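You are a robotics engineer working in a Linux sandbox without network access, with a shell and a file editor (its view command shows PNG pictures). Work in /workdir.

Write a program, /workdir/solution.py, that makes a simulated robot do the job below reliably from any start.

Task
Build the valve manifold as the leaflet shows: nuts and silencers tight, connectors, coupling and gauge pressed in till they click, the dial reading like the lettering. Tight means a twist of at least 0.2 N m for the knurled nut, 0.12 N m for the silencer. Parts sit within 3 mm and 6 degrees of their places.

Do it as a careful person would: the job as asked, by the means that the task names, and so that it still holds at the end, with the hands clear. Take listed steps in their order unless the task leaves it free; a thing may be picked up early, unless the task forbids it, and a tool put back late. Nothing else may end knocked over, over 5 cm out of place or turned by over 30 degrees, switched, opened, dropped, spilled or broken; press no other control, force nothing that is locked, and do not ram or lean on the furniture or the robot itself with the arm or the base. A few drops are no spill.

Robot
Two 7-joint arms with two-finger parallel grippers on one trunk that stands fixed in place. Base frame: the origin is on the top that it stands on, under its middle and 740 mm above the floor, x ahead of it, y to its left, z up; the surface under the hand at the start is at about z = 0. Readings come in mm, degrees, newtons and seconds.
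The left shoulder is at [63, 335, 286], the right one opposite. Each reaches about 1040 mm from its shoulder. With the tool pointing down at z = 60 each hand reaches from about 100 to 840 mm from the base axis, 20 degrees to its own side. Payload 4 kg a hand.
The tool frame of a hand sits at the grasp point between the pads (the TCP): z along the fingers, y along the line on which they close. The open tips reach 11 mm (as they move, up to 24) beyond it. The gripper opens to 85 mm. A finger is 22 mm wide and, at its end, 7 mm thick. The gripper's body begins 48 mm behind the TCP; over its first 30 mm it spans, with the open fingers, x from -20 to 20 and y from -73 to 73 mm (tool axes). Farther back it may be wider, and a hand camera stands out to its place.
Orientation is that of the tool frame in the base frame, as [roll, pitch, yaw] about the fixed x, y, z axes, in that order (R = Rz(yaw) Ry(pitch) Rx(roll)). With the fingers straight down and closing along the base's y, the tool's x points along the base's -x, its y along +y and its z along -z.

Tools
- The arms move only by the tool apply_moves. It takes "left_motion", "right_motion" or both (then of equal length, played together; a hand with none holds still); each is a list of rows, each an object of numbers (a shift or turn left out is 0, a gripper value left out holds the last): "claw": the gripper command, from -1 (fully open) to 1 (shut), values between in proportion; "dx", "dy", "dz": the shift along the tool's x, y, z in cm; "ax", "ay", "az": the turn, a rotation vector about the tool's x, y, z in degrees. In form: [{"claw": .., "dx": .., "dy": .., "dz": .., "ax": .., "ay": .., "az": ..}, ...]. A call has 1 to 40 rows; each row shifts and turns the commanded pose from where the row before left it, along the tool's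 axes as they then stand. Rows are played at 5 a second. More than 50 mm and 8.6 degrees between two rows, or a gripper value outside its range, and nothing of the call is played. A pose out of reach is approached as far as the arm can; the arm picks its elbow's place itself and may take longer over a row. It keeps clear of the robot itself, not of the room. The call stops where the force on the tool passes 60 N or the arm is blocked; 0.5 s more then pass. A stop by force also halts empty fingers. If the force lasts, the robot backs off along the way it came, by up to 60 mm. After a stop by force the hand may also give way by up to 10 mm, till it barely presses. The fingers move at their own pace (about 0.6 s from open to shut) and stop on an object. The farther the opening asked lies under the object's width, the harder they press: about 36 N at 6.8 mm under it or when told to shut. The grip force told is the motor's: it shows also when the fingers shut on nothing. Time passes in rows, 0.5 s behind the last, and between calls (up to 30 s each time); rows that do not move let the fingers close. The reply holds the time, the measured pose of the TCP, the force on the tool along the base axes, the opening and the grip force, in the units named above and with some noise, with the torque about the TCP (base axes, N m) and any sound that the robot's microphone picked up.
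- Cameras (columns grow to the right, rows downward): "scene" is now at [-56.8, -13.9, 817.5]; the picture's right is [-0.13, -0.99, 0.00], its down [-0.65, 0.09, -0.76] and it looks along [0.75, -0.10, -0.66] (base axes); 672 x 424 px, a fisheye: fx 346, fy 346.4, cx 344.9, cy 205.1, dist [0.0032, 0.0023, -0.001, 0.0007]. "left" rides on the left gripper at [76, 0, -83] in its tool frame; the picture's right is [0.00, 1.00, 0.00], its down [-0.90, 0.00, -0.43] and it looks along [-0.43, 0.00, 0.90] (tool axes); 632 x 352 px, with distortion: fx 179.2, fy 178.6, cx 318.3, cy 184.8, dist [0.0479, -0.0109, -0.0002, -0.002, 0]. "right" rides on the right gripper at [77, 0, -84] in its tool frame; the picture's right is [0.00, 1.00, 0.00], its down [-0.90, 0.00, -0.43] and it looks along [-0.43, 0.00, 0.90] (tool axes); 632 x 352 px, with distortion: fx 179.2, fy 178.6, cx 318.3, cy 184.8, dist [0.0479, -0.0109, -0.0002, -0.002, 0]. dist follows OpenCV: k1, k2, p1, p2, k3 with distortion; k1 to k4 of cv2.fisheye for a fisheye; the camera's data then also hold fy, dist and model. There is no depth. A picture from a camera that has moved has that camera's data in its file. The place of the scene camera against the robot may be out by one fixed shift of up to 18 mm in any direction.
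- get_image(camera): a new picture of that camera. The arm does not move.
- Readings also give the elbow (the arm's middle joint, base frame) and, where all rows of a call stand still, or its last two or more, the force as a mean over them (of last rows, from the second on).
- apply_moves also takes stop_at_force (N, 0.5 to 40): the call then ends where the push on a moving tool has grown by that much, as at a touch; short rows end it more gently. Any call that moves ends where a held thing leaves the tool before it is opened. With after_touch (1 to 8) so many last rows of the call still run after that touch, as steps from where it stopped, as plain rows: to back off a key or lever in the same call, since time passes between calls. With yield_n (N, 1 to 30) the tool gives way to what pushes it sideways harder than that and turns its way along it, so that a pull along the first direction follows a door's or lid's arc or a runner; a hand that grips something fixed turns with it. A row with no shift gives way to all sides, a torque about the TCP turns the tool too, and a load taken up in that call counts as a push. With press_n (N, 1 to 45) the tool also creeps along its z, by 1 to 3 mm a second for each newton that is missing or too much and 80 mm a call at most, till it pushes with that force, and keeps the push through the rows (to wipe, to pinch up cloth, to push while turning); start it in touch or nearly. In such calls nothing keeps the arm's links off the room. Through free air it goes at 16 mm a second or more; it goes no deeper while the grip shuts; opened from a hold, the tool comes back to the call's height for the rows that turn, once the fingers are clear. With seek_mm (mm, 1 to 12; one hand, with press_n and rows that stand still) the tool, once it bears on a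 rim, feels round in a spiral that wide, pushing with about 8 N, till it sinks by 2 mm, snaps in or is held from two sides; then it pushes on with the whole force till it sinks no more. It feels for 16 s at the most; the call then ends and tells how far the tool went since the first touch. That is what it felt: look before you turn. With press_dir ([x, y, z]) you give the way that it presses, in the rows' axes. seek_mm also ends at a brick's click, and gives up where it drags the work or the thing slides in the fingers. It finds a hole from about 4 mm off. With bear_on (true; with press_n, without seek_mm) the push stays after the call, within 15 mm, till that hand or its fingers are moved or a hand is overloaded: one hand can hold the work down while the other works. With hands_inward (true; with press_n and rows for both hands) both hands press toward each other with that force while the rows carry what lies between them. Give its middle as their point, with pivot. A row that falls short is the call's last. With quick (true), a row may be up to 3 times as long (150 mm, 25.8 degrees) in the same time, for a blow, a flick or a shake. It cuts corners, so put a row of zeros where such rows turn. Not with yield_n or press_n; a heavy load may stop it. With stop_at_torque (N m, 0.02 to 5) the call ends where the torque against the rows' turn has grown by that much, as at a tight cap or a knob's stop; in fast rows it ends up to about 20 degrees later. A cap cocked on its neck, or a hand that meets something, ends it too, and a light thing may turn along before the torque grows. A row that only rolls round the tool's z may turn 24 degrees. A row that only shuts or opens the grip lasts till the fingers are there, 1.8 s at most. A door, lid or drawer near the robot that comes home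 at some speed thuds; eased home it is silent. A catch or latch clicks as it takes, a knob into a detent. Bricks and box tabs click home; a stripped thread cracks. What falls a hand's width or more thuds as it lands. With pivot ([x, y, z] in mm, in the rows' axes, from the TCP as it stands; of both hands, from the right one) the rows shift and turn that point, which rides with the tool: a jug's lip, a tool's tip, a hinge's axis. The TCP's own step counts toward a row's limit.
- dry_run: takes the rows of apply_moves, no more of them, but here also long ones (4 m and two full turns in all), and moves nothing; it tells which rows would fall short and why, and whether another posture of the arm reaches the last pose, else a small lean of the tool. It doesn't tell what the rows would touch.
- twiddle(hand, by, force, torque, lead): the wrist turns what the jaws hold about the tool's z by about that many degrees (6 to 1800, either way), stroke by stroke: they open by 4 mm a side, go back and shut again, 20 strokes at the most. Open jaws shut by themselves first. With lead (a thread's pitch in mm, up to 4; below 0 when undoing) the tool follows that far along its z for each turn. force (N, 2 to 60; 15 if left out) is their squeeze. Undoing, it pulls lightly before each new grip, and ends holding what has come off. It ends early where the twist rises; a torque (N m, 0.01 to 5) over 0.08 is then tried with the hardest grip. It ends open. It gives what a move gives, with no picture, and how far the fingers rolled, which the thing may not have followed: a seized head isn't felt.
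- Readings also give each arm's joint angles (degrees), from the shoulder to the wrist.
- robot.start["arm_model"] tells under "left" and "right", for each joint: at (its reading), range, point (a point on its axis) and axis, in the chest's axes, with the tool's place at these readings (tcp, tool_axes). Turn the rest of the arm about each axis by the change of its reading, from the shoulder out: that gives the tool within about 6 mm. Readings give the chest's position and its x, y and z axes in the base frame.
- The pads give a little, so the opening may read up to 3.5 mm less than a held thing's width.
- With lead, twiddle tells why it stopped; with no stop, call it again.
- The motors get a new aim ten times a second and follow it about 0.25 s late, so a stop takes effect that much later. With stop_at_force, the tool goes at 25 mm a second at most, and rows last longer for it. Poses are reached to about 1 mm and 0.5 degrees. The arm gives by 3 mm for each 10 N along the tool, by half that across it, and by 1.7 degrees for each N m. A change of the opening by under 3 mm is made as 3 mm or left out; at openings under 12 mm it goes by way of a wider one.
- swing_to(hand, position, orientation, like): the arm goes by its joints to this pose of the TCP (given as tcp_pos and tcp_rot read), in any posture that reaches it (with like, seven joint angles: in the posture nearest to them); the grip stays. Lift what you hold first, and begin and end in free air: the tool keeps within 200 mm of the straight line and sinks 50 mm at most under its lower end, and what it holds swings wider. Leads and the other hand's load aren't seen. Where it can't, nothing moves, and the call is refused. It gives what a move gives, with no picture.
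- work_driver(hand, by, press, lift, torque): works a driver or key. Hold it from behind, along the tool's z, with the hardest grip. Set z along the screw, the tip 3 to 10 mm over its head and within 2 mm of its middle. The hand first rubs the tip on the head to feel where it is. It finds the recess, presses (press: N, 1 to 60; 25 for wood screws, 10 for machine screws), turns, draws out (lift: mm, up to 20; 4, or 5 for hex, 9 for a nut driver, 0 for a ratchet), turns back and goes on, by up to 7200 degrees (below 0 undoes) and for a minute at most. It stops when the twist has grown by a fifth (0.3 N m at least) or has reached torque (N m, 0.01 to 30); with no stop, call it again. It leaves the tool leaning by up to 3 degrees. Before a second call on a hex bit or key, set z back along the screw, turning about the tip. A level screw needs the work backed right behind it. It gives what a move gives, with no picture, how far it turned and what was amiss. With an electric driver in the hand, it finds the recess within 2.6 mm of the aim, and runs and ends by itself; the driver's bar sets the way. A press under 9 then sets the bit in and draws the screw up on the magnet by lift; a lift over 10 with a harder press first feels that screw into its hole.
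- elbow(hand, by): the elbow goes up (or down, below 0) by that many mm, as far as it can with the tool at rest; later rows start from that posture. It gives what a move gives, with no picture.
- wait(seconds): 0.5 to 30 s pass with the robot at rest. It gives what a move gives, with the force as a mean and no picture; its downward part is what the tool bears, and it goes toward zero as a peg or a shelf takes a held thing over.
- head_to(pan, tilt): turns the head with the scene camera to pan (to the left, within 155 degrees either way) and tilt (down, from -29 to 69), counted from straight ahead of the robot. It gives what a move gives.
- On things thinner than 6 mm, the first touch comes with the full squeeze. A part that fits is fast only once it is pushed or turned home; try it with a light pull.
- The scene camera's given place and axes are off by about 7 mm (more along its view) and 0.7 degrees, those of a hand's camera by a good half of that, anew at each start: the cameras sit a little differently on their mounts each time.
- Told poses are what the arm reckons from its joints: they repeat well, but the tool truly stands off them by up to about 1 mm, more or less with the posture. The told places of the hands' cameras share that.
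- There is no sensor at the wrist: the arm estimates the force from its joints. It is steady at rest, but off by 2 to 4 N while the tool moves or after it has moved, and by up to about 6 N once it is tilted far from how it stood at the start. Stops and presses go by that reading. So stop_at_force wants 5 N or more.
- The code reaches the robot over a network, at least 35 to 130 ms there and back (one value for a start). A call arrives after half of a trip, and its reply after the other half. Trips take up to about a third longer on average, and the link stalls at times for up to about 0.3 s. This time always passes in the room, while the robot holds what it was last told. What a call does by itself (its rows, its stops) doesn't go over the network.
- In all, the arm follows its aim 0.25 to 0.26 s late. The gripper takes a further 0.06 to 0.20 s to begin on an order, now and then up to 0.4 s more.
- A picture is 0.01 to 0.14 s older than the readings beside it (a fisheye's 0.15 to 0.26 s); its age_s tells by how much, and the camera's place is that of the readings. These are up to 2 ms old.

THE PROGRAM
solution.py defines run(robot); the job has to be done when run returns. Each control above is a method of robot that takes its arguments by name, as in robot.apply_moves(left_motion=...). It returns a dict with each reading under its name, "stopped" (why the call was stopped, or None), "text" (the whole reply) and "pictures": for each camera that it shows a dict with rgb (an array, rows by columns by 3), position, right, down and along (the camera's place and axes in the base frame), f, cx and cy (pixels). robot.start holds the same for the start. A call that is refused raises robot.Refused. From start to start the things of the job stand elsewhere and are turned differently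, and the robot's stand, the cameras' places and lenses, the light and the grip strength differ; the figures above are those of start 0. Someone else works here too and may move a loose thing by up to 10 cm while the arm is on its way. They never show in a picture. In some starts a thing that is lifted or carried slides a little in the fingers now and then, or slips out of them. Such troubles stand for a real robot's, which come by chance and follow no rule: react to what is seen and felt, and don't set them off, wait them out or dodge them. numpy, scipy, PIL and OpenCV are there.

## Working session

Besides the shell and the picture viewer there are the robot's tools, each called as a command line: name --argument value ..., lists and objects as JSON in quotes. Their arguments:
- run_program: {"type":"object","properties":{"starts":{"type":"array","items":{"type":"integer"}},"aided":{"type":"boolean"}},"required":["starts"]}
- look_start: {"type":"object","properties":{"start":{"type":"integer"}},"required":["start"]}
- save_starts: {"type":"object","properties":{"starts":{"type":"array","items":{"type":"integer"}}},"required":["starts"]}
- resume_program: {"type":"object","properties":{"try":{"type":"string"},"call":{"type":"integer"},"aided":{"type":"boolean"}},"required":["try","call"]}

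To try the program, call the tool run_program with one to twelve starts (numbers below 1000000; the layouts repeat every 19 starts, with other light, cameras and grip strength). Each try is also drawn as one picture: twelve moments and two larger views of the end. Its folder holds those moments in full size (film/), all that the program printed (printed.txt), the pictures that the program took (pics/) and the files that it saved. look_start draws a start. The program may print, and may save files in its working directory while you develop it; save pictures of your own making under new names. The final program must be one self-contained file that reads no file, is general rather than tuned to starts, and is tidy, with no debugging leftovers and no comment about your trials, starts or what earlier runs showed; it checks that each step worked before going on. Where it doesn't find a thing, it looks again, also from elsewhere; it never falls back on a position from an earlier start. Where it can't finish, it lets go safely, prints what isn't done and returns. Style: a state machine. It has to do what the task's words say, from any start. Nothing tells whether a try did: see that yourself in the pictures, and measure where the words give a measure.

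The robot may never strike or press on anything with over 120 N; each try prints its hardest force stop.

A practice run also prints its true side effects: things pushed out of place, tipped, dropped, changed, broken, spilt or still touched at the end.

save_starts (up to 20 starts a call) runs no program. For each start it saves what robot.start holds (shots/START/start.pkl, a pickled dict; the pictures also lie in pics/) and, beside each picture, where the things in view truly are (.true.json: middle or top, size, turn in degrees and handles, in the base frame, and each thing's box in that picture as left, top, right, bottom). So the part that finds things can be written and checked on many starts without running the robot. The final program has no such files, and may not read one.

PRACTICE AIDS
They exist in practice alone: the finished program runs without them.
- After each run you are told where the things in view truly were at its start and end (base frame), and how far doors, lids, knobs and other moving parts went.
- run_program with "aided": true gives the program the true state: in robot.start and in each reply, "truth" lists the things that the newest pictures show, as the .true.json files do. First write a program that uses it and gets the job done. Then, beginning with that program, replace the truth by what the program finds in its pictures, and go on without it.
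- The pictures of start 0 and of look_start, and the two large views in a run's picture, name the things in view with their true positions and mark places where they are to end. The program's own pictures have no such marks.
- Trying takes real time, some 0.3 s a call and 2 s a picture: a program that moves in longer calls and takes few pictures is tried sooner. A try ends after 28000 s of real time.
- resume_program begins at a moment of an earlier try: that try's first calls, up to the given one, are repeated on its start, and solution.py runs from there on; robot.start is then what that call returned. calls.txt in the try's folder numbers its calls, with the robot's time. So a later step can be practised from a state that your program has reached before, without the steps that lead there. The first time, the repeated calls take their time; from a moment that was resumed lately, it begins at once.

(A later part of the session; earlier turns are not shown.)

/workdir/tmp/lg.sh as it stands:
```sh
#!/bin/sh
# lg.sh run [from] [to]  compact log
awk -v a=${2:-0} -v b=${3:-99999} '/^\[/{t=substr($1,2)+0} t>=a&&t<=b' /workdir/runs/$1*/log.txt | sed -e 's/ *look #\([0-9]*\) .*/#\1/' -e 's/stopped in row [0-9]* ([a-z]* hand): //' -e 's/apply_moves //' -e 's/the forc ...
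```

run_program --starts '[204,205,206,207,208,209,210,211]' --aided true

```text
start 204: the program ran to its end; ended at 7198 s after 2115 calls; force stops 0; side effects: none; picture: runs/032_start204/film.png
truly, at the start (base frame, mm): valve manifold middle [323.0, -195.0, 49.0], turned -19.0 degrees; seal plate middle [226.0, 188.0, 31.0], turned -95.0 degrees; valve body middle [301.0, 182.0, 37.0], turned -95.0 degrees; solenoid coil middle [399.0, 173.0, 38.0], turned -95.0 degrees; seal plate middle [221.0, 127.0, 31.0], turned -95.0 degrees; valve body middle [296.0, 121.0, 37.0], turned -95.0 degrees; solenoid coil middle [393.0, 112.0, 38.0], turned -95.0 degrees; seal plate middle [216.0, 67.0, 31.0], turned -95.0 degrees; valve body middle [290.0, 60.0, 37.0], turned -95.0 degrees; solenoid coil middle [388.0, 52.0, 38.0], turned -95.0 degrees; knurled nut middle [213.0, -340.0, 29.0], turned 178.0 degrees; coil connector middle [279.0, -343.0, 31.0], turned -92.0 degrees; knurled nut middle [210.0, -401.0, 29.0], turned 178.0 degrees; coil connector middle [276.0, -404.0, 31.0], turned -92.0 degrees; knurled nut middle [208.0, -462.0, 29.0], turned 178.0 degrees; coil connector middle [274.0, -465.0, 31.0], turned -92.0 degrees
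truly, at the end (base frame, mm): valve manifold middle [324.0, -194.0, 49.0], turned -19.0 degrees; seal plate middle [386.0, -193.0, 30.0], turned -22.0 degrees; valve body middle [275.0, -159.0, 47.0], turned -19.0 degrees; solenoid coil middle [326.0, -187.0, 70.0], turned -19.0 degrees; valve body middle [330.0, -178.0, 47.0], turned -18.0 degrees; solenoid coil middle [380.0, -205.0, 70.0], turned -25.0 degrees; valve body middle [384.0, -196.0, 47.0], turned -22.0 degrees; solenoid coil middle [272.0, -168.0, 70.0], turned -18.0 degrees; knurled nut middle [387.0, -192.0, 93.0], turned -78.0 degrees; coil connector middle [279.0, -343.0, 31.0], turned -92.0 degrees; knurled nut middle [210.0, -401.0, 29.0], turned 178.0 degrees; coil connector middle [276.0, -404.0, 31.0], turned -96.0 degrees; knurled nut middle [208.0, -462.0, 29.0], turned 178.0 degrees; coil connector middle [274.0, -465.0, 31.0], turned -92.0 degrees; silencer middle [229.0, -130.0, 42.0], turned 171.0 degrees; silencer middle [439.0, -201.0, 42.0], turned 163.0 degrees
t314 Setback in carry: INJECTED drop of silencer at [ 349.5 -381.8  148. ]
t763 Setback in carry: INJECTED drop of seal plate at [292.8   1.5 144.7]
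t967 Setback in carry: INJECTED drop of valve body at [311.6  24.  149.3]
t1231 Setback in carry: there is no free way
t1360 Setback in lift: stopped in row 3 (left hand): the held thing left the tool; the commanded pose is now the measured one
t1529 Setback in carry: INJECTED drop of knurled nut at [ 213.  -340.1  148.9]
t7198 Not done: 3 x knurled nut
t7198 Not done: 3 x connector
t7198 Not done: 1 x gauge
t7198 Not done: 1 x coupling

start 205: the program ran to its end; ended at 3238 s after 1562 calls; force stops 0; side effects: none; picture: runs/032_start205/film.png
truly, at the start (base frame, mm): valve manifold middle [456.0, 332.0, 49.0], turned -91.0 degrees; seal plate middle [641.0, 609.0, 31.0], turned -127.0 degrees; valve body middle [701.0, 564.0, 37.0], turned -127.0 degrees; solenoid coil middle [779.0, 505.0, 38.0], turned -127.0 degrees; seal plate middle [604.0, 560.0, 31.0], turned -127.0 degrees; valve body middle [664.0, 515.0, 37.0], turned -127.0 degrees; solenoid coil middle [743.0, 456.0, 38.0], turned -127.0 degrees; seal plate middle [567.0, 511.0, 31.0], turned -127.0 degrees; valve body middle [628.0, 466.0, 37.0], turned -127.0 degrees; solenoid coil middle [706.0, 408.0, 38.0], turned -127.0 degrees; knurled nut middle [200.0, 169.0, 29.0], turned 135.0 degrees; coil connector middle [141.0, -20.0, 12.0], turned -147.0 degrees; knurled nut middle [157.0, 126.0, 29.0], turned 135.0 degrees; coil connector middle [372.0, 78.0, 12.0], turned -146.0 degrees; knurled nut middle [114.0, 83.0, 29.0], turned 135.0 degrees; coil connector middle [161.0, 36.0, 31.0], turned -135.0 degrees
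truly, at the end (base frame, mm): valve manifold middle [457.0, 333.0, 49.0], turned -91.0 degrees; valve body middle [474.0, 333.0, 46.0], turned -91.0 degrees; solenoid coil middle [464.0, 334.0, 70.0], turned -91.0 degrees; seal plate middle [479.0, 333.0, 30.0], turned -91.0 degrees; valve body middle [475.0, 392.0, 46.0], turned -91.0 degrees; solenoid coil middle [465.0, 392.0, 70.0], turned -90.0 degrees; valve body middle [473.0, 275.0, 46.0], turned -91.0 degrees; solenoid coil middle [463.0, 276.0, 70.0], turned -91.0 degrees; knurled nut middle [479.0, 391.0, 92.0], turned -175.0 degrees; coil connector middle [436.0, 334.0, 76.0], turned -91.0 degrees; knurled nut middle [478.0, 275.0, 92.0], turned -119.0 degrees; coil connector middle [437.0, 392.0, 76.0], turned -90.0 degrees; knurled nut middle [479.0, 333.0, 92.0], turned -42.0 degrees; coil connector middle [435.0, 276.0, 76.0], turned -91.0 degrees; silencer middle [488.0, 444.0, 42.0], turned -17.0 degrees; silencer middle [485.0, 222.0, 42.0], turned -173.0 degrees
t255 Setback in carry: INJECTED drop of silencer at [322.1 131.5 148.7]
t314 Setback in grasp: the fingers have missed the silencer
t779 Setback in lift: stopped in row 9 (left hand): the held thing left the tool; the commanded pose is now the measured one
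t1135 Setback in carry: INJECTED drop of valve body at [664.8 514.9 148.4]
t1254 Setback in carry: INJECTED drop of coil at [694.  375.4 151.9]
t1831 Setback in grasp: the fingers have missed the knurled nut
t1866 Setback in carry: INJECTED drop of knurled nut at [156.8 122.3 148.7]
t2261 Setback in carry: stopped (left hand): the held thing left the tool; the commanded pose is now the measured one
t2427 Setback in carry: INJECTED drop of connector at [418.9 272.4 158. ]
t2781 Setback in carry: INJECTED drop of gauge at [310.  -39.5 161.9]
t3059 Setback in carry: INJECTED drop of coupling at [ 334.8 -111.7  141.8]

start 206: the program ran to its end; ended at 7079 s after 3121 calls; force stops 0; side effects: none; picture: runs/032_start206/film.png
truly, at the start (base frame, mm): valve manifold middle [235.0, 35.0, 49.0], turned -107.0 degrees; seal plate middle [253.0, 420.0, 31.0], turned -108.0 degrees; valve body middle [325.0, 397.0, 37.0], turned -108.0 degrees; solenoid coil middle [418.0, 368.0, 38.0], turned -108.0 degrees; seal plate middle [235.0, 362.0, 31.0], turned -108.0 degrees; valve body middle [306.0, 339.0, 37.0], turned -108.0 degrees; solenoid coil middle [400.0, 310.0, 38.0], turned -108.0 degrees; seal plate middle [216.0, 304.0, 31.0], turned -108.0 degrees; valve body middle [288.0, 281.0, 37.0], turned -108.0 degrees; solenoid coil middle [381.0, 252.0, 38.0], turned -108.0 degrees; knurled nut middle [227.0, -267.0, 29.0], turned -176.0 degrees; coil connector middle [293.0, -263.0, 31.0], turned -86.0 degrees; knurled nut middle [231.0, -328.0, 29.0], turned -176.0 degrees; coil connector middle [297.0, -324.0, 31.0], turned -86.0 degrees; knurled nut middle [235.0, -389.0, 29.0], turned -176.0 degrees; coil connector middle [301.0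, -384.0, 31.0], turned -86.0 degrees
truly, at the end (base frame, mm): valve manifold middle [234.0, 35.0, 49.0], turned -107.0 degrees; valve body middle [234.0, -25.0, 47.0], turned -107.0 degrees; solenoid coil middle [225.0, -23.0, 70.0], turned -107.0 degrees; solenoid coil middle [241.0, 33.0, 70.0], turned -106.0 degrees; solenoid coil middle [258.0, 88.0, 70.0], turned -107.0 degrees; knurled nut middle [327.0, -6.0, 13.0], turned -116.0 degrees; coil connector middle [293.0, -263.0, 31.0], turned -86.0 degrees; knurled nut middle [272.0, 84.0, 92.0], turned -107.0 degrees; coil connector middle [297.0, -324.0, 31.0], turned -86.0 degrees; knurled nut middle [256.0, 28.0, 92.0], turned -91.0 degrees; coil connector middle [301.0, -384.0, 31.0], turned -86.0 degrees; silencer middle [231.0, -80.0, 42.0], turned 178.0 degrees; silencer middle [295.0, 132.0, 42.0], turned -174.0 degrees; air coupling middle [372.0, -380.0, 28.0], turned -176.0 degrees; pressure gauge middle [432.0, -315.0, 28.0], turned -86.0 degrees; orange t-shirt middle [203.0, -791.0, 32.0], its own corners (two of the hem, then the upper outer ends) [[124.0, -795.0, 1.0], [196.0, -787.0, 1.0], [252.0, -889.0, 1.0], [148.0, -714.0, 1.0]], the middle of its top edge [286.0, -813.0, 5.0], 20% lying open
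t154 Setback in carry: INJECTED drop of silencer at [ 275.9 -115.1  156.5]
t708 Setback in carry: INJECTED drop of seal plate at [247.  248.7 146.7]
t883 Setback in carry: INJECTED drop of valve body at [289.7 232.2 151.3]
t1052 Setback in carry: INJECTED drop of coil at [392.9 248.4 149. ]
t1247 Setback in carry: INJECTED drop of knurled nut at [290.3   9.4 163.4]
t7079 Not done: 1 x knurled nut
t7079 Not done: 3 x connector
t7079 Not done: 1 x gauge
t7079 Not done: 1 x coupling

start 207: the program ran to its end; ended at 2873 s after 1430 calls; force stops 0; side effects: none; picture: runs/032_start207/film.png
truly, at the start (base frame, mm): valve manifold middle [249.0, 51.0, 49.0], turned -161.0 degrees; seal plate middle [169.0, 416.0, 31.0], turned -81.0 degrees; valve body middle [243.0, 428.0, 37.0], turned -81.0 degrees; solenoid coil middle [340.0, 442.0, 38.0], turned -81.0 degrees; seal plate middle [178.0, 356.0, 31.0], turned -81.0 degrees; valve body middle [252.0, 367.0, 37.0], turned -81.0 degrees; solenoid coil middle [349.0, 382.0, 38.0], turned -81.0 degrees; seal plate middle [188.0, 296.0, 31.0], turned -81.0 degrees; valve body middle [262.0, 307.0, 37.0], turned -81.0 degrees; solenoid coil middle [359.0, 322.0, 38.0], turned -81.0 degrees; knurled nut middle [172.0, -189.0, 29.0], turned -180.0 degrees; coil connector middle [281.0, -114.0, 12.0], turned 178.0 degrees; knurled nut middle [172.0, -250.0, 29.0], turned 180.0 degrees; coil connector middle [340.0, -395.0, 12.0], turned -26.0 degrees; knurled nut middle [172.0, -311.0, 29.0], turned -180.0 degrees; coil connector middle [238.0, -311.0, 31.0], turned -90.0 degrees
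truly, at the end (base frame, mm): valve manifold middle [249.0, 49.0, 49.0], turned -161.0 degrees; valve body middle [309.0, 51.0, 46.0], turned -161.0 degrees; solenoid coil middle [197.0, 24.0, 70.0], turned -162.0 degrees; valve body middle [255.0, 33.0, 46.0], turned -162.0 degrees; solenoid coil middle [252.0, 42.0, 70.0], turned -162.0 degrees; seal plate middle [311.0, 46.0, 30.0], turned -162.0 degrees; valve body middle [200.0, 14.0, 46.0], turned -162.0 degrees; solenoid coil middle [307.0, 61.0, 70.0], turned -162.0 degrees; knurled nut middle [311.0, 47.0, 92.0], turned -137.0 degrees; coil connector middle [298.0, 87.0, 76.0], turned -162.0 degrees; knurled nut middle [201.0, 10.0, 92.0], turned -43.0 degrees; coil connector middle [243.0, 69.0, 76.0], turned -162.0 degrees; knurled nut middle [256.0, 28.0, 92.0], turned -74.0 degrees; coil connector middle [188.0, 51.0, 76.0], turned -162.0 degrees; silencer middle [154.0, -14.0, 42.0], turned -66.0 degrees; silencer middle [364.0, 56.0, 42.0], turned 4.0 degrees
t168 Setback in carry: INJECTED drop of silencer at [197.5 -38.9 157.1]
t783 Setback in approach: it found no way there; nothing moved
t801 Setback in grasp: the arm does not get to the seal plate
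t877 Setback in carry: INJECTED drop of seal plate at [181.2 418.  147.4]
t1127 Setback in carry: INJECTED drop of valve body at [302.   78.1 151.3]
t1994 Setback in carry: INJECTED drop of connector at [ 248.3 -230.   171.5]
t2461 Setback in carry: INJECTED drop of gauge at [ 401.9 -153.2  171.8]
t2628 Setback in carry: INJECTED drop of coupling at [175.7 -56.3 178. ]
t2673 Setback in lift: stopped in row 4 (left hand): the held thing left the tool; the commanded pose is now the measured one

start 208: the program ran to its end; ended at 2361 s after 1185 calls; force stops 0; side effects: none; picture: runs/032_start208/film.png
truly, at the start (base frame, mm): valve manifold middle [383.0, 312.0, 49.0], turned 172.0 degrees; seal plate middle [649.0, 590.0, 31.0], turned -153.0 degrees; valve body middle [683.0, 524.0, 37.0], turned -153.0 degrees; solenoid coil middle [728.0, 436.0, 38.0], turned -153.0 degrees; seal plate middle [595.0, 562.0, 31.0], turned -153.0 degrees; valve body middle [629.0, 495.0, 37.0], turned -153.0 degrees; solenoid coil middle [674.0, 408.0, 38.0], turned -153.0 degrees; seal plate middle [540.0, 534.0, 31.0], turned -153.0 degrees; valve body middle [575.0, 467.0, 37.0], turned -153.0 degrees; solenoid coil middle [620.0, 380.0, 38.0], turned -153.0 degrees; knurled nut middle [207.0, 175.0, 29.0], turned 138.0 degrees; coil connector middle [325.0, 139.0, 12.0], turned -130.0 degrees; knurled nut middle [166.0, 130.0, 29.0], turned 138.0 degrees; coil connector middle [407.0, 34.0, 12.0], turned 120.0 degrees; knurled nut middle [126.0, 85.0, 29.0], turned 138.0 degrees; coil connector middle [175.0, 41.0, 31.0], turned -132.0 degrees
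truly, at the end (base frame, mm): valve manifold middle [382.0, 313.0, 49.0], turned 172.0 degrees; seal plate middle [322.0, 299.0, 30.0], turned 172.0 degrees; valve body middle [322.0, 304.0, 46.0], turned 172.0 degrees; solenoid coil middle [324.0, 313.0, 70.0], turned 172.0 degrees; valve body middle [380.0, 296.0, 46.0], turned 171.0 degrees; solenoid coil middle [439.0, 297.0, 70.0], turned 170.0 degrees; seal plate middle [380.0, 291.0, 30.0], turned 172.0 degrees; valve body middle [437.0, 288.0, 46.0], turned 173.0 degrees; solenoid coil middle [382.0, 306.0, 70.0], turned 171.0 degrees; knurled nut middle [322.0, 299.0, 92.0], turned 178.0 degrees; coil connector middle [328.0, 341.0, 76.0], turned 172.0 degrees; knurled nut middle [379.0, 291.0, 92.0], turned -138.0 degrees; coil connector middle [445.0, 325.0, 76.0], turned 170.0 degrees; knurled nut middle [437.0, 283.0, 92.0], turned -127.0 degrees; coil connector middle [386.0, 333.0, 76.0], turned 171.0 degrees; silencer middle [268.0, 298.0, 42.0], turned -51.0 degrees
t341 Setback in carry: INJECTED drop of silencer at [107.3  22.3 154.9]
t804 Setback in carry: INJECTED drop of seal plate at [595.3 562.2 144.1]
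t925 Setback in carry: INJECTED drop of valve body at [529.6 402.8 153. ]
t1101 Setback in carry: INJECTED drop of coil at [625.9 369.6 149.3]
t1909 Setback in carry: INJECTED drop of connector at [421.5 400.6 151.3]
t2200 Setback in carry: INJECTED drop of gauge at [315.7  -3.7 162. ]
t2288 Setback in carry: INJECTED drop of coupling at [225.5  -4.4 161.4]

start 209: the program ran to its end; ended at 7084 s after 2097 calls; force stops 0; side effects: none; picture: runs/032_start209/film.png
truly, at the start (base frame, mm): valve manifold middle [320.0, -192.0, 49.0], turned 3.0 degrees; seal plate middle [227.0, 262.0, 31.0], turned -88.0 degrees; valve body middle [302.0, 264.0, 37.0], turned -88.0 degrees; solenoid coil middle [400.0, 267.0, 38.0], turned -88.0 degrees; seal plate middle [229.0, 201.0, 31.0], turned -88.0 degrees; valve body middle [304.0, 203.0, 37.0], turned -88.0 degrees; solenoid coil middle [402.0, 206.0, 38.0], turned -88.0 degrees; seal plate middle [231.0, 140.0, 31.0], turned -88.0 degrees; valve body middle [306.0, 142.0, 37.0], turned -88.0 degrees; solenoid coil middle [404.0, 145.0, 38.0], turned -88.0 degrees; knurled nut middle [222.0, -339.0, 29.0], turned 180.0 degrees; coil connector middle [374.0, -508.0, 12.0], turned 4.0 degrees; knurled nut middle [222.0, -400.0, 29.0], turned 180.0 degrees; coil connector middle [175.0, -392.0, 12.0], turned -92.0 degrees; knurled nut middle [222.0, -461.0, 29.0], turned 180.0 degrees; coil connector middle [288.0, -461.0, 31.0], turned -90.0 degrees
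truly, at the end (base frame, mm): valve manifold middle [320.0, -191.0, 49.0], turned 3.0 degrees; valve body middle [261.0, -177.0, 47.0], turned 3.0 degrees; solenoid coil middle [378.0, -180.0, 70.0], turned 4.0 degrees; seal plate middle [319.0, -170.0, 30.0], turned 1.0 degrees; valve body middle [377.0, -171.0, 46.0], turned 4.0 degrees; solenoid coil middle [262.0, -187.0, 70.0], turned 3.0 degrees; valve body middle [318.0, -174.0, 47.0], turned -1.0 degrees; solenoid coil middle [317.0, -184.0, 70.0], turned -3.0 degrees; knurled nut middle [377.0, -166.0, 92.0], turned 18.0 degrees; coil connector middle [374.0, -508.0, 12.0], turned 4.0 degrees; knurled nut middle [319.0, -169.0, 93.0], turned 19.0 degrees; coil connector middle [175.0, -392.0, 12.0], turned -92.0 degrees; knurled nut middle [222.0, -461.0, 29.0], turned 180.0 degrees; coil connector middle [288.0, -461.0, 31.0], turned -90.0 degrees; silencer middle [207.0, -168.0, 42.0], turned 53.0 degrees; silencer middle [429.0, -155.0, 42.0], turned 37.0 degrees
t182 Setback in carry: INJECTED drop of silencer at [ 508.3 -452.7  181.8]
t697 Setback in carry: INJECTED drop of seal plate at [308.8  58.4 145.2]
t990 Setback in carry: INJECTED drop of valve body at [332.1 206.5 158.9]
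t1137 Setback in carry: INJECTED drop of coil at [448.7  96.5 159.1]
t1741 Setback in carry: INJECTED drop of knurled nut at [ 234.5 -365.6  146.9]
t7084 Not done: 2 x knurled nut
t7084 Not done: 3 x connector
t7084 Not done: 1 x gauge
t7084 Not done: 1 x coupling

start 210: the program ran to its end; ended at 3074 s after 1367 calls; force stops 0; side effects: none; picture: runs/032_start210/film.png
truly, at the start (base frame, mm): valve manifold middle [204.0, -4.0, 49.0], turned -91.0 degrees; seal plate middle [189.0, 361.0, 31.0], turned -102.0 degrees; valve body middle [263.0, 346.0, 37.0], turned -102.0 degrees; solenoid coil middle [359.0, 325.0, 38.0], turned -102.0 degrees; seal plate middle [177.0, 301.0, 31.0], turned -102.0 degrees; valve body middle [250.0, 286.0, 37.0], turned -102.0 degrees; solenoid coil middle [346.0, 266.0, 38.0], turned -102.0 degrees; seal plate middle [164.0, 242.0, 31.0], turned -102.0 degrees; valve body middle [238.0, 226.0, 37.0], turned -102.0 degrees; solenoid coil middle [333.0, 206.0, 38.0], turned -102.0 degrees; knurled nut middle [172.0, -289.0, 29.0], turned 180.0 degrees; coil connector middle [238.0, -289.0, 31.0], turned -90.0 degrees; knurled nut middle [172.0, -350.0, 29.0], turned 180.0 degrees; coil connector middle [238.0, -350.0, 31.0], turned -90.0 degrees; knurled nut middle [172.0, -411.0, 29.0], turned 180.0 degrees; coil connector middle [238.0, -411.0, 31.0], turned -90.0 degrees
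truly, at the end (base frame, mm): valve manifold middle [206.0, -4.0, 49.0], turned -90.0 degrees; solenoid coil middle [213.0, -62.0, 70.0], turned -90.0 degrees; solenoid coil middle [213.0, -4.0, 70.0], turned -90.0 degrees; solenoid coil middle [212.0, 54.0, 70.0], turned -90.0 degrees; knurled nut middle [228.0, -4.0, 92.0], turned 149.0 degrees; coil connector middle [185.0, -62.0, 76.0], turned -90.0 degrees; knurled nut middle [228.0, -62.0, 92.0], turned 160.0 degrees; coil connector middle [184.0, 54.0, 76.0], turned -90.0 degrees; knurled nut middle [228.0, 54.0, 92.0], turned -156.0 degrees; coil connector middle [185.0, -3.0, 76.0], turned -90.0 degrees; silencer middle [236.0, 107.0, 42.0], turned -24.0 degrees; silencer middle [236.0, -115.0, 42.0], turned -68.0 degrees; air coupling middle [176.0, -109.0, 34.0], turned -37.0 degrees; pressure gauge middle [176.0, 101.0, 34.0], turned -90.0 degrees; orange t-shirt middle [153.0, -841.0, 32.0], its own corners (two of the hem, then the upper outer ends) [[74.0, -845.0, 1.0], [146.0, -837.0, 1.0], [202.0, -939.0, 1.0], [98.0, -764.0, 1.0]], the middle of its top edge [236.0, -863.0, 5.0], 20% lying open
t222 Setback in carry: INJECTED drop of silencer at [ 244.7 -182.   147.3]
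t986 Setback in carry: INJECTED drop of valve body at [305.9 209.4 184.5]
t1606 Setback in carry: INJECTED drop of coil at [343.3 248.7 160.8]
t2149 Setback in carry: INJECTED drop of knurled nut at [ 204.3 -321.8  149.3]
t2424 Setback in carry: INJECTED drop of connector at [ 231.8 -308.5  156.1]
t2751 Setback in carry: INJECTED drop of gauge at [ 417.9 -242.6  168.6]
t2876 Setback in carry: INJECTED drop of coupling at [ 379.7 -157.2  149.3]

start 211: the program ran to its end; ended at 2487 s after 1249 calls; force stops 0; side effects: none; picture: runs/032_start211/film.png
truly, at the start (base frame, mm): valve manifold middle [318.0, 75.0, 49.0], turned -24.0 degrees; seal plate middle [221.0, 394.0, 31.0], turned -81.0 degrees; valve body middle [295.0, 405.0, 37.0], turned -81.0 degrees; solenoid coil middle [392.0, 420.0, 38.0], turned -81.0 degrees; seal plate middle [230.0, 333.0, 31.0], turned -81.0 degrees; valve body middle [304.0, 345.0, 37.0], turned -81.0 degrees; solenoid coil middle [401.0, 360.0, 38.0], turned -81.0 degrees; seal plate middle [239.0, 273.0, 31.0], turned -81.0 degrees; valve body middle [314.0, 284.0, 37.0], turned -81.0 degrees; solenoid coil middle [410.0, 299.0, 38.0], turned -81.0 degrees; knurled nut middle [222.0, -239.0, 29.0], turned 180.0 degrees; coil connector middle [321.0, -185.0, 12.0], turned 16.0 degrees; knurled nut middle [222.0, -300.0, 29.0], turned 180.0 degrees; coil connector middle [288.0, -300.0, 31.0], turned -90.0 degrees; knurled nut middle [222.0, -361.0, 29.0], turned 180.0 degrees; coil connector middle [288.0, -361.0, 31.0], turned -90.0 degrees
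truly, at the end (base frame, mm): valve manifold middle [317.0, 76.0, 49.0], turned -24.0 degrees; seal plate middle [274.0, 120.0, 30.0], turned -24.0 degrees; valve body middle [272.0, 115.0, 46.0], turned -24.0 degrees; solenoid coil middle [374.0, 59.0, 70.0], turned -24.0 degrees; seal plate middle [327.0, 96.0, 30.0], turned -25.0 degrees; valve body middle [325.0, 92.0, 46.0], turned -24.0 degrees; solenoid coil middle [320.0, 83.0, 70.0], turned -24.0 degrees; seal plate middle [379.0, 73.0, 30.0], turned -25.0 degrees; valve body middle [378.0, 67.0, 46.0], turned -24.0 degrees; solenoid coil middle [267.0, 107.0, 70.0], turned -24.0 degrees; knurled nut middle [274.0, 120.0, 92.0], turned -145.0 degrees; coil connector middle [256.0, 81.0, 76.0], turned -24.0 degrees; knurled nut middle [379.0, 72.0, 92.0], turned 110.0 degrees; coil connector middle [362.0, 33.0, 76.0], turned -24.0 degrees; knurled nut middle [327.0, 96.0, 92.0], turned -147.0 degrees; coil connector middle [309.0, 57.0, 76.0], turned -24.0 degrees
t208 Setback in approach: it found no way there; nothing moved
t266 Setback in carry: INJECTED drop of silencer at [ 207.8 -116.6  147.3]
t819 Setback in carry: INJECTED drop of seal plate at [241.8 334.9 146.6]
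t947 Setback in carry: INJECTED drop of valve body at [313.8 284.2 147.8]
t1152 Setback in carry: INJECTED drop of coil at [410.4 274.8 151.1]
t1292 Setback in carry: INJECTED drop of knurled nut at [ 222.3 -301.2  148.4]
t1907 Setback in carry: INJECTED drop of connector at [ 352.2 -213.4  164.5]
t2209 Setback in carry: INJECTED drop of gauge at [ 414.9 -170.7  166.3]
t2349 Setback in carry: INJECTED drop of coupling at [ 329.1 -184.5  150.9]
```

```bash
cd /workdir; W=260 tmp/lg.sh 032_start204 1500 2300 | head -120
```

```text
[1504s release| add coil p[276.1 -154.8 54.1] yaw-18.8 tilt0.0 placed|#131
[1509s verify| refit plate m0.77 d[0 -0.1 0. ]| standing coil c1.9 m0.88 [0.1 -0.6 -0.5 -0.1 0 0. ]| -> HOME
[1509s choose| PLAN left c19 w25 seat | lean0^ sl0 op14 at[213. -340. 22.] | lean0^ sl0 op14 arc[0, 168] at[276. -155. 86.] cpu3
[1509s approach|#132| part c1.5 m0.80 [-0.2 0.1 0 0. 0. 0. ]|#133| part c0.6 m0.75 [0 0.1 0 0. 0. 0 ]
[1518s grasp| feel short-0.3 miss[-0.1 -0.1] | grip 26.9
[1523s lift| c743 {} z149.0 w37.6 heard:thud | grip 0.0|!! Setback in carry: INJECTED drop of knurled nut at [213. -340.1 148.9]
[1529s recover
[1529s search|#134|#135| identify knurled nut c1.6 m0.97 M3.01 p[204.1 -367.2 21.8] yaw-0.2 tilt0.0| add knurled nut p[204.1 -367.2 21.8] yaw-0.2 tilt0.0 loose
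[1541s examine|#136|#137| identify knurled nut c1.9 m0.94 M3.35 p[204. -366.7 21.8] yaw-0.2 tilt0.0| identify knurled nut c-0.7 m1.00 M0.83 p[210.8 -401.1 21.8] yaw0.3 tilt0.0| add knurled nut p[204. -366.7 21.8] yaw-0.2 tilt0.0 loose
[1555s choose| PLAN left c54 w25 seat | lean4v sl0 op14 at[204. -367. 22.] | lean4v sl0 op14 arc[0, 168] at[276. -155. 86.] cpu6
[1555s approach|#138| part c2.0 m0.65 [0.2 0.7 0. 0 0 -0.1]|#139| part c-1.1 m0.32 [0 0. 0. 0. 0 -0.1]
[1572s examine|#140|#141| identify knurled nut c1.9 m0.83 M3.26 p[231. -353.1 21.9] yaw-0.4 tilt0.0| add knurled nut p[231. -353.1 21.9] yaw-0.4 tilt0.0 loose
[1590s choose| PLAN left c21 w25 seat | lean0^ sl0 op14 at[231. -353. 22.] | lean0^ sl0 op14 arc[0, 168] at[385. -192. 86.] cpu3
[1590s approach|#142| part c1.3 m0.93 [-0.5 0.1 0. 0 0 0 ]|#143| part c0.7 m0.91 [0. 0.1 0. 0. 0 0 ]
[1601s grasp| feel short-0.6 miss[0.3 0.4] | grip 26.9
[1610s carry|#144| hold [-0.4 -0.1 -0.1 -0.4 0.1 0. ] TRUE[1. -0.6 -0.6] tilt 180/0
[1616s insert|#145| hold [0.4 0.1 0.1 -0.3 0.2 0 ] TRUE[0.2 -0.7 -0.3] tilt 180/0| feel short2.3 miss[0.2 -0.3] h0.1
[1620s tighten| c797 twiddle  z110.1 w39.2 | c799 twiddle  z110.2 w38.1 | c801 twiddle  z109.3 w38.1 | c803 twiddle  z110.1 w38.1 | c805 twiddle  z109.6 w38.1 | c807 twiddle  z110.4 w38.1 | c809 twiddle  z109.2 w38.1 | c811 twiddle  z110.8 w38.1 | c813 twiddle
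[1955s release| add knurled nut p[385.6 -192.1 85.8] yaw56.2 tilt0.0 placed|#146
[1959s verify| refit plate m0.78 d[0.3 -0.1 0. ]| standing knurled nut c1.3 m0.84 [-0.2 -0.6 3.4 0.4 -0.1 0.1]| -> standing
[1959s choose| PLAN left c12 w25 seat | lean0^ sl0 op14 arc[0, 168] at[386. -192. 86.] | lean0^ sl0 op14 arc[0, 168] at[386. -192. 86.] cpu1
[1959s approach|#147| refit plate m0.76 d[-0.1 0 0 ]| part c1.3 m0.90 [0.1 0.8 0. 0 0. 0. ]|#148| refit plate m0.79 d[0. 0 0.]| part c1.3 m0.92 [0. 0.1 0. 0 0 -0.2]
[1965s grasp| feel short0.0 miss[0.3 -0.1] | grip 24.8
[1970s tighten| c880 twiddle  z115.7 w38.1 | c882 twiddle  z115.5 w38.1 | c884 twiddle  z114.4 w38.1 | c886 twiddle  z114.5 w38.1 | c888 twiddle  z114.6 w38.1 | c890 twiddle  z113.9 w38.1 | c892 twiddle  z114.7 w38.1 | c894 twiddle  z113.5 w38.1 | c896 twiddle
```

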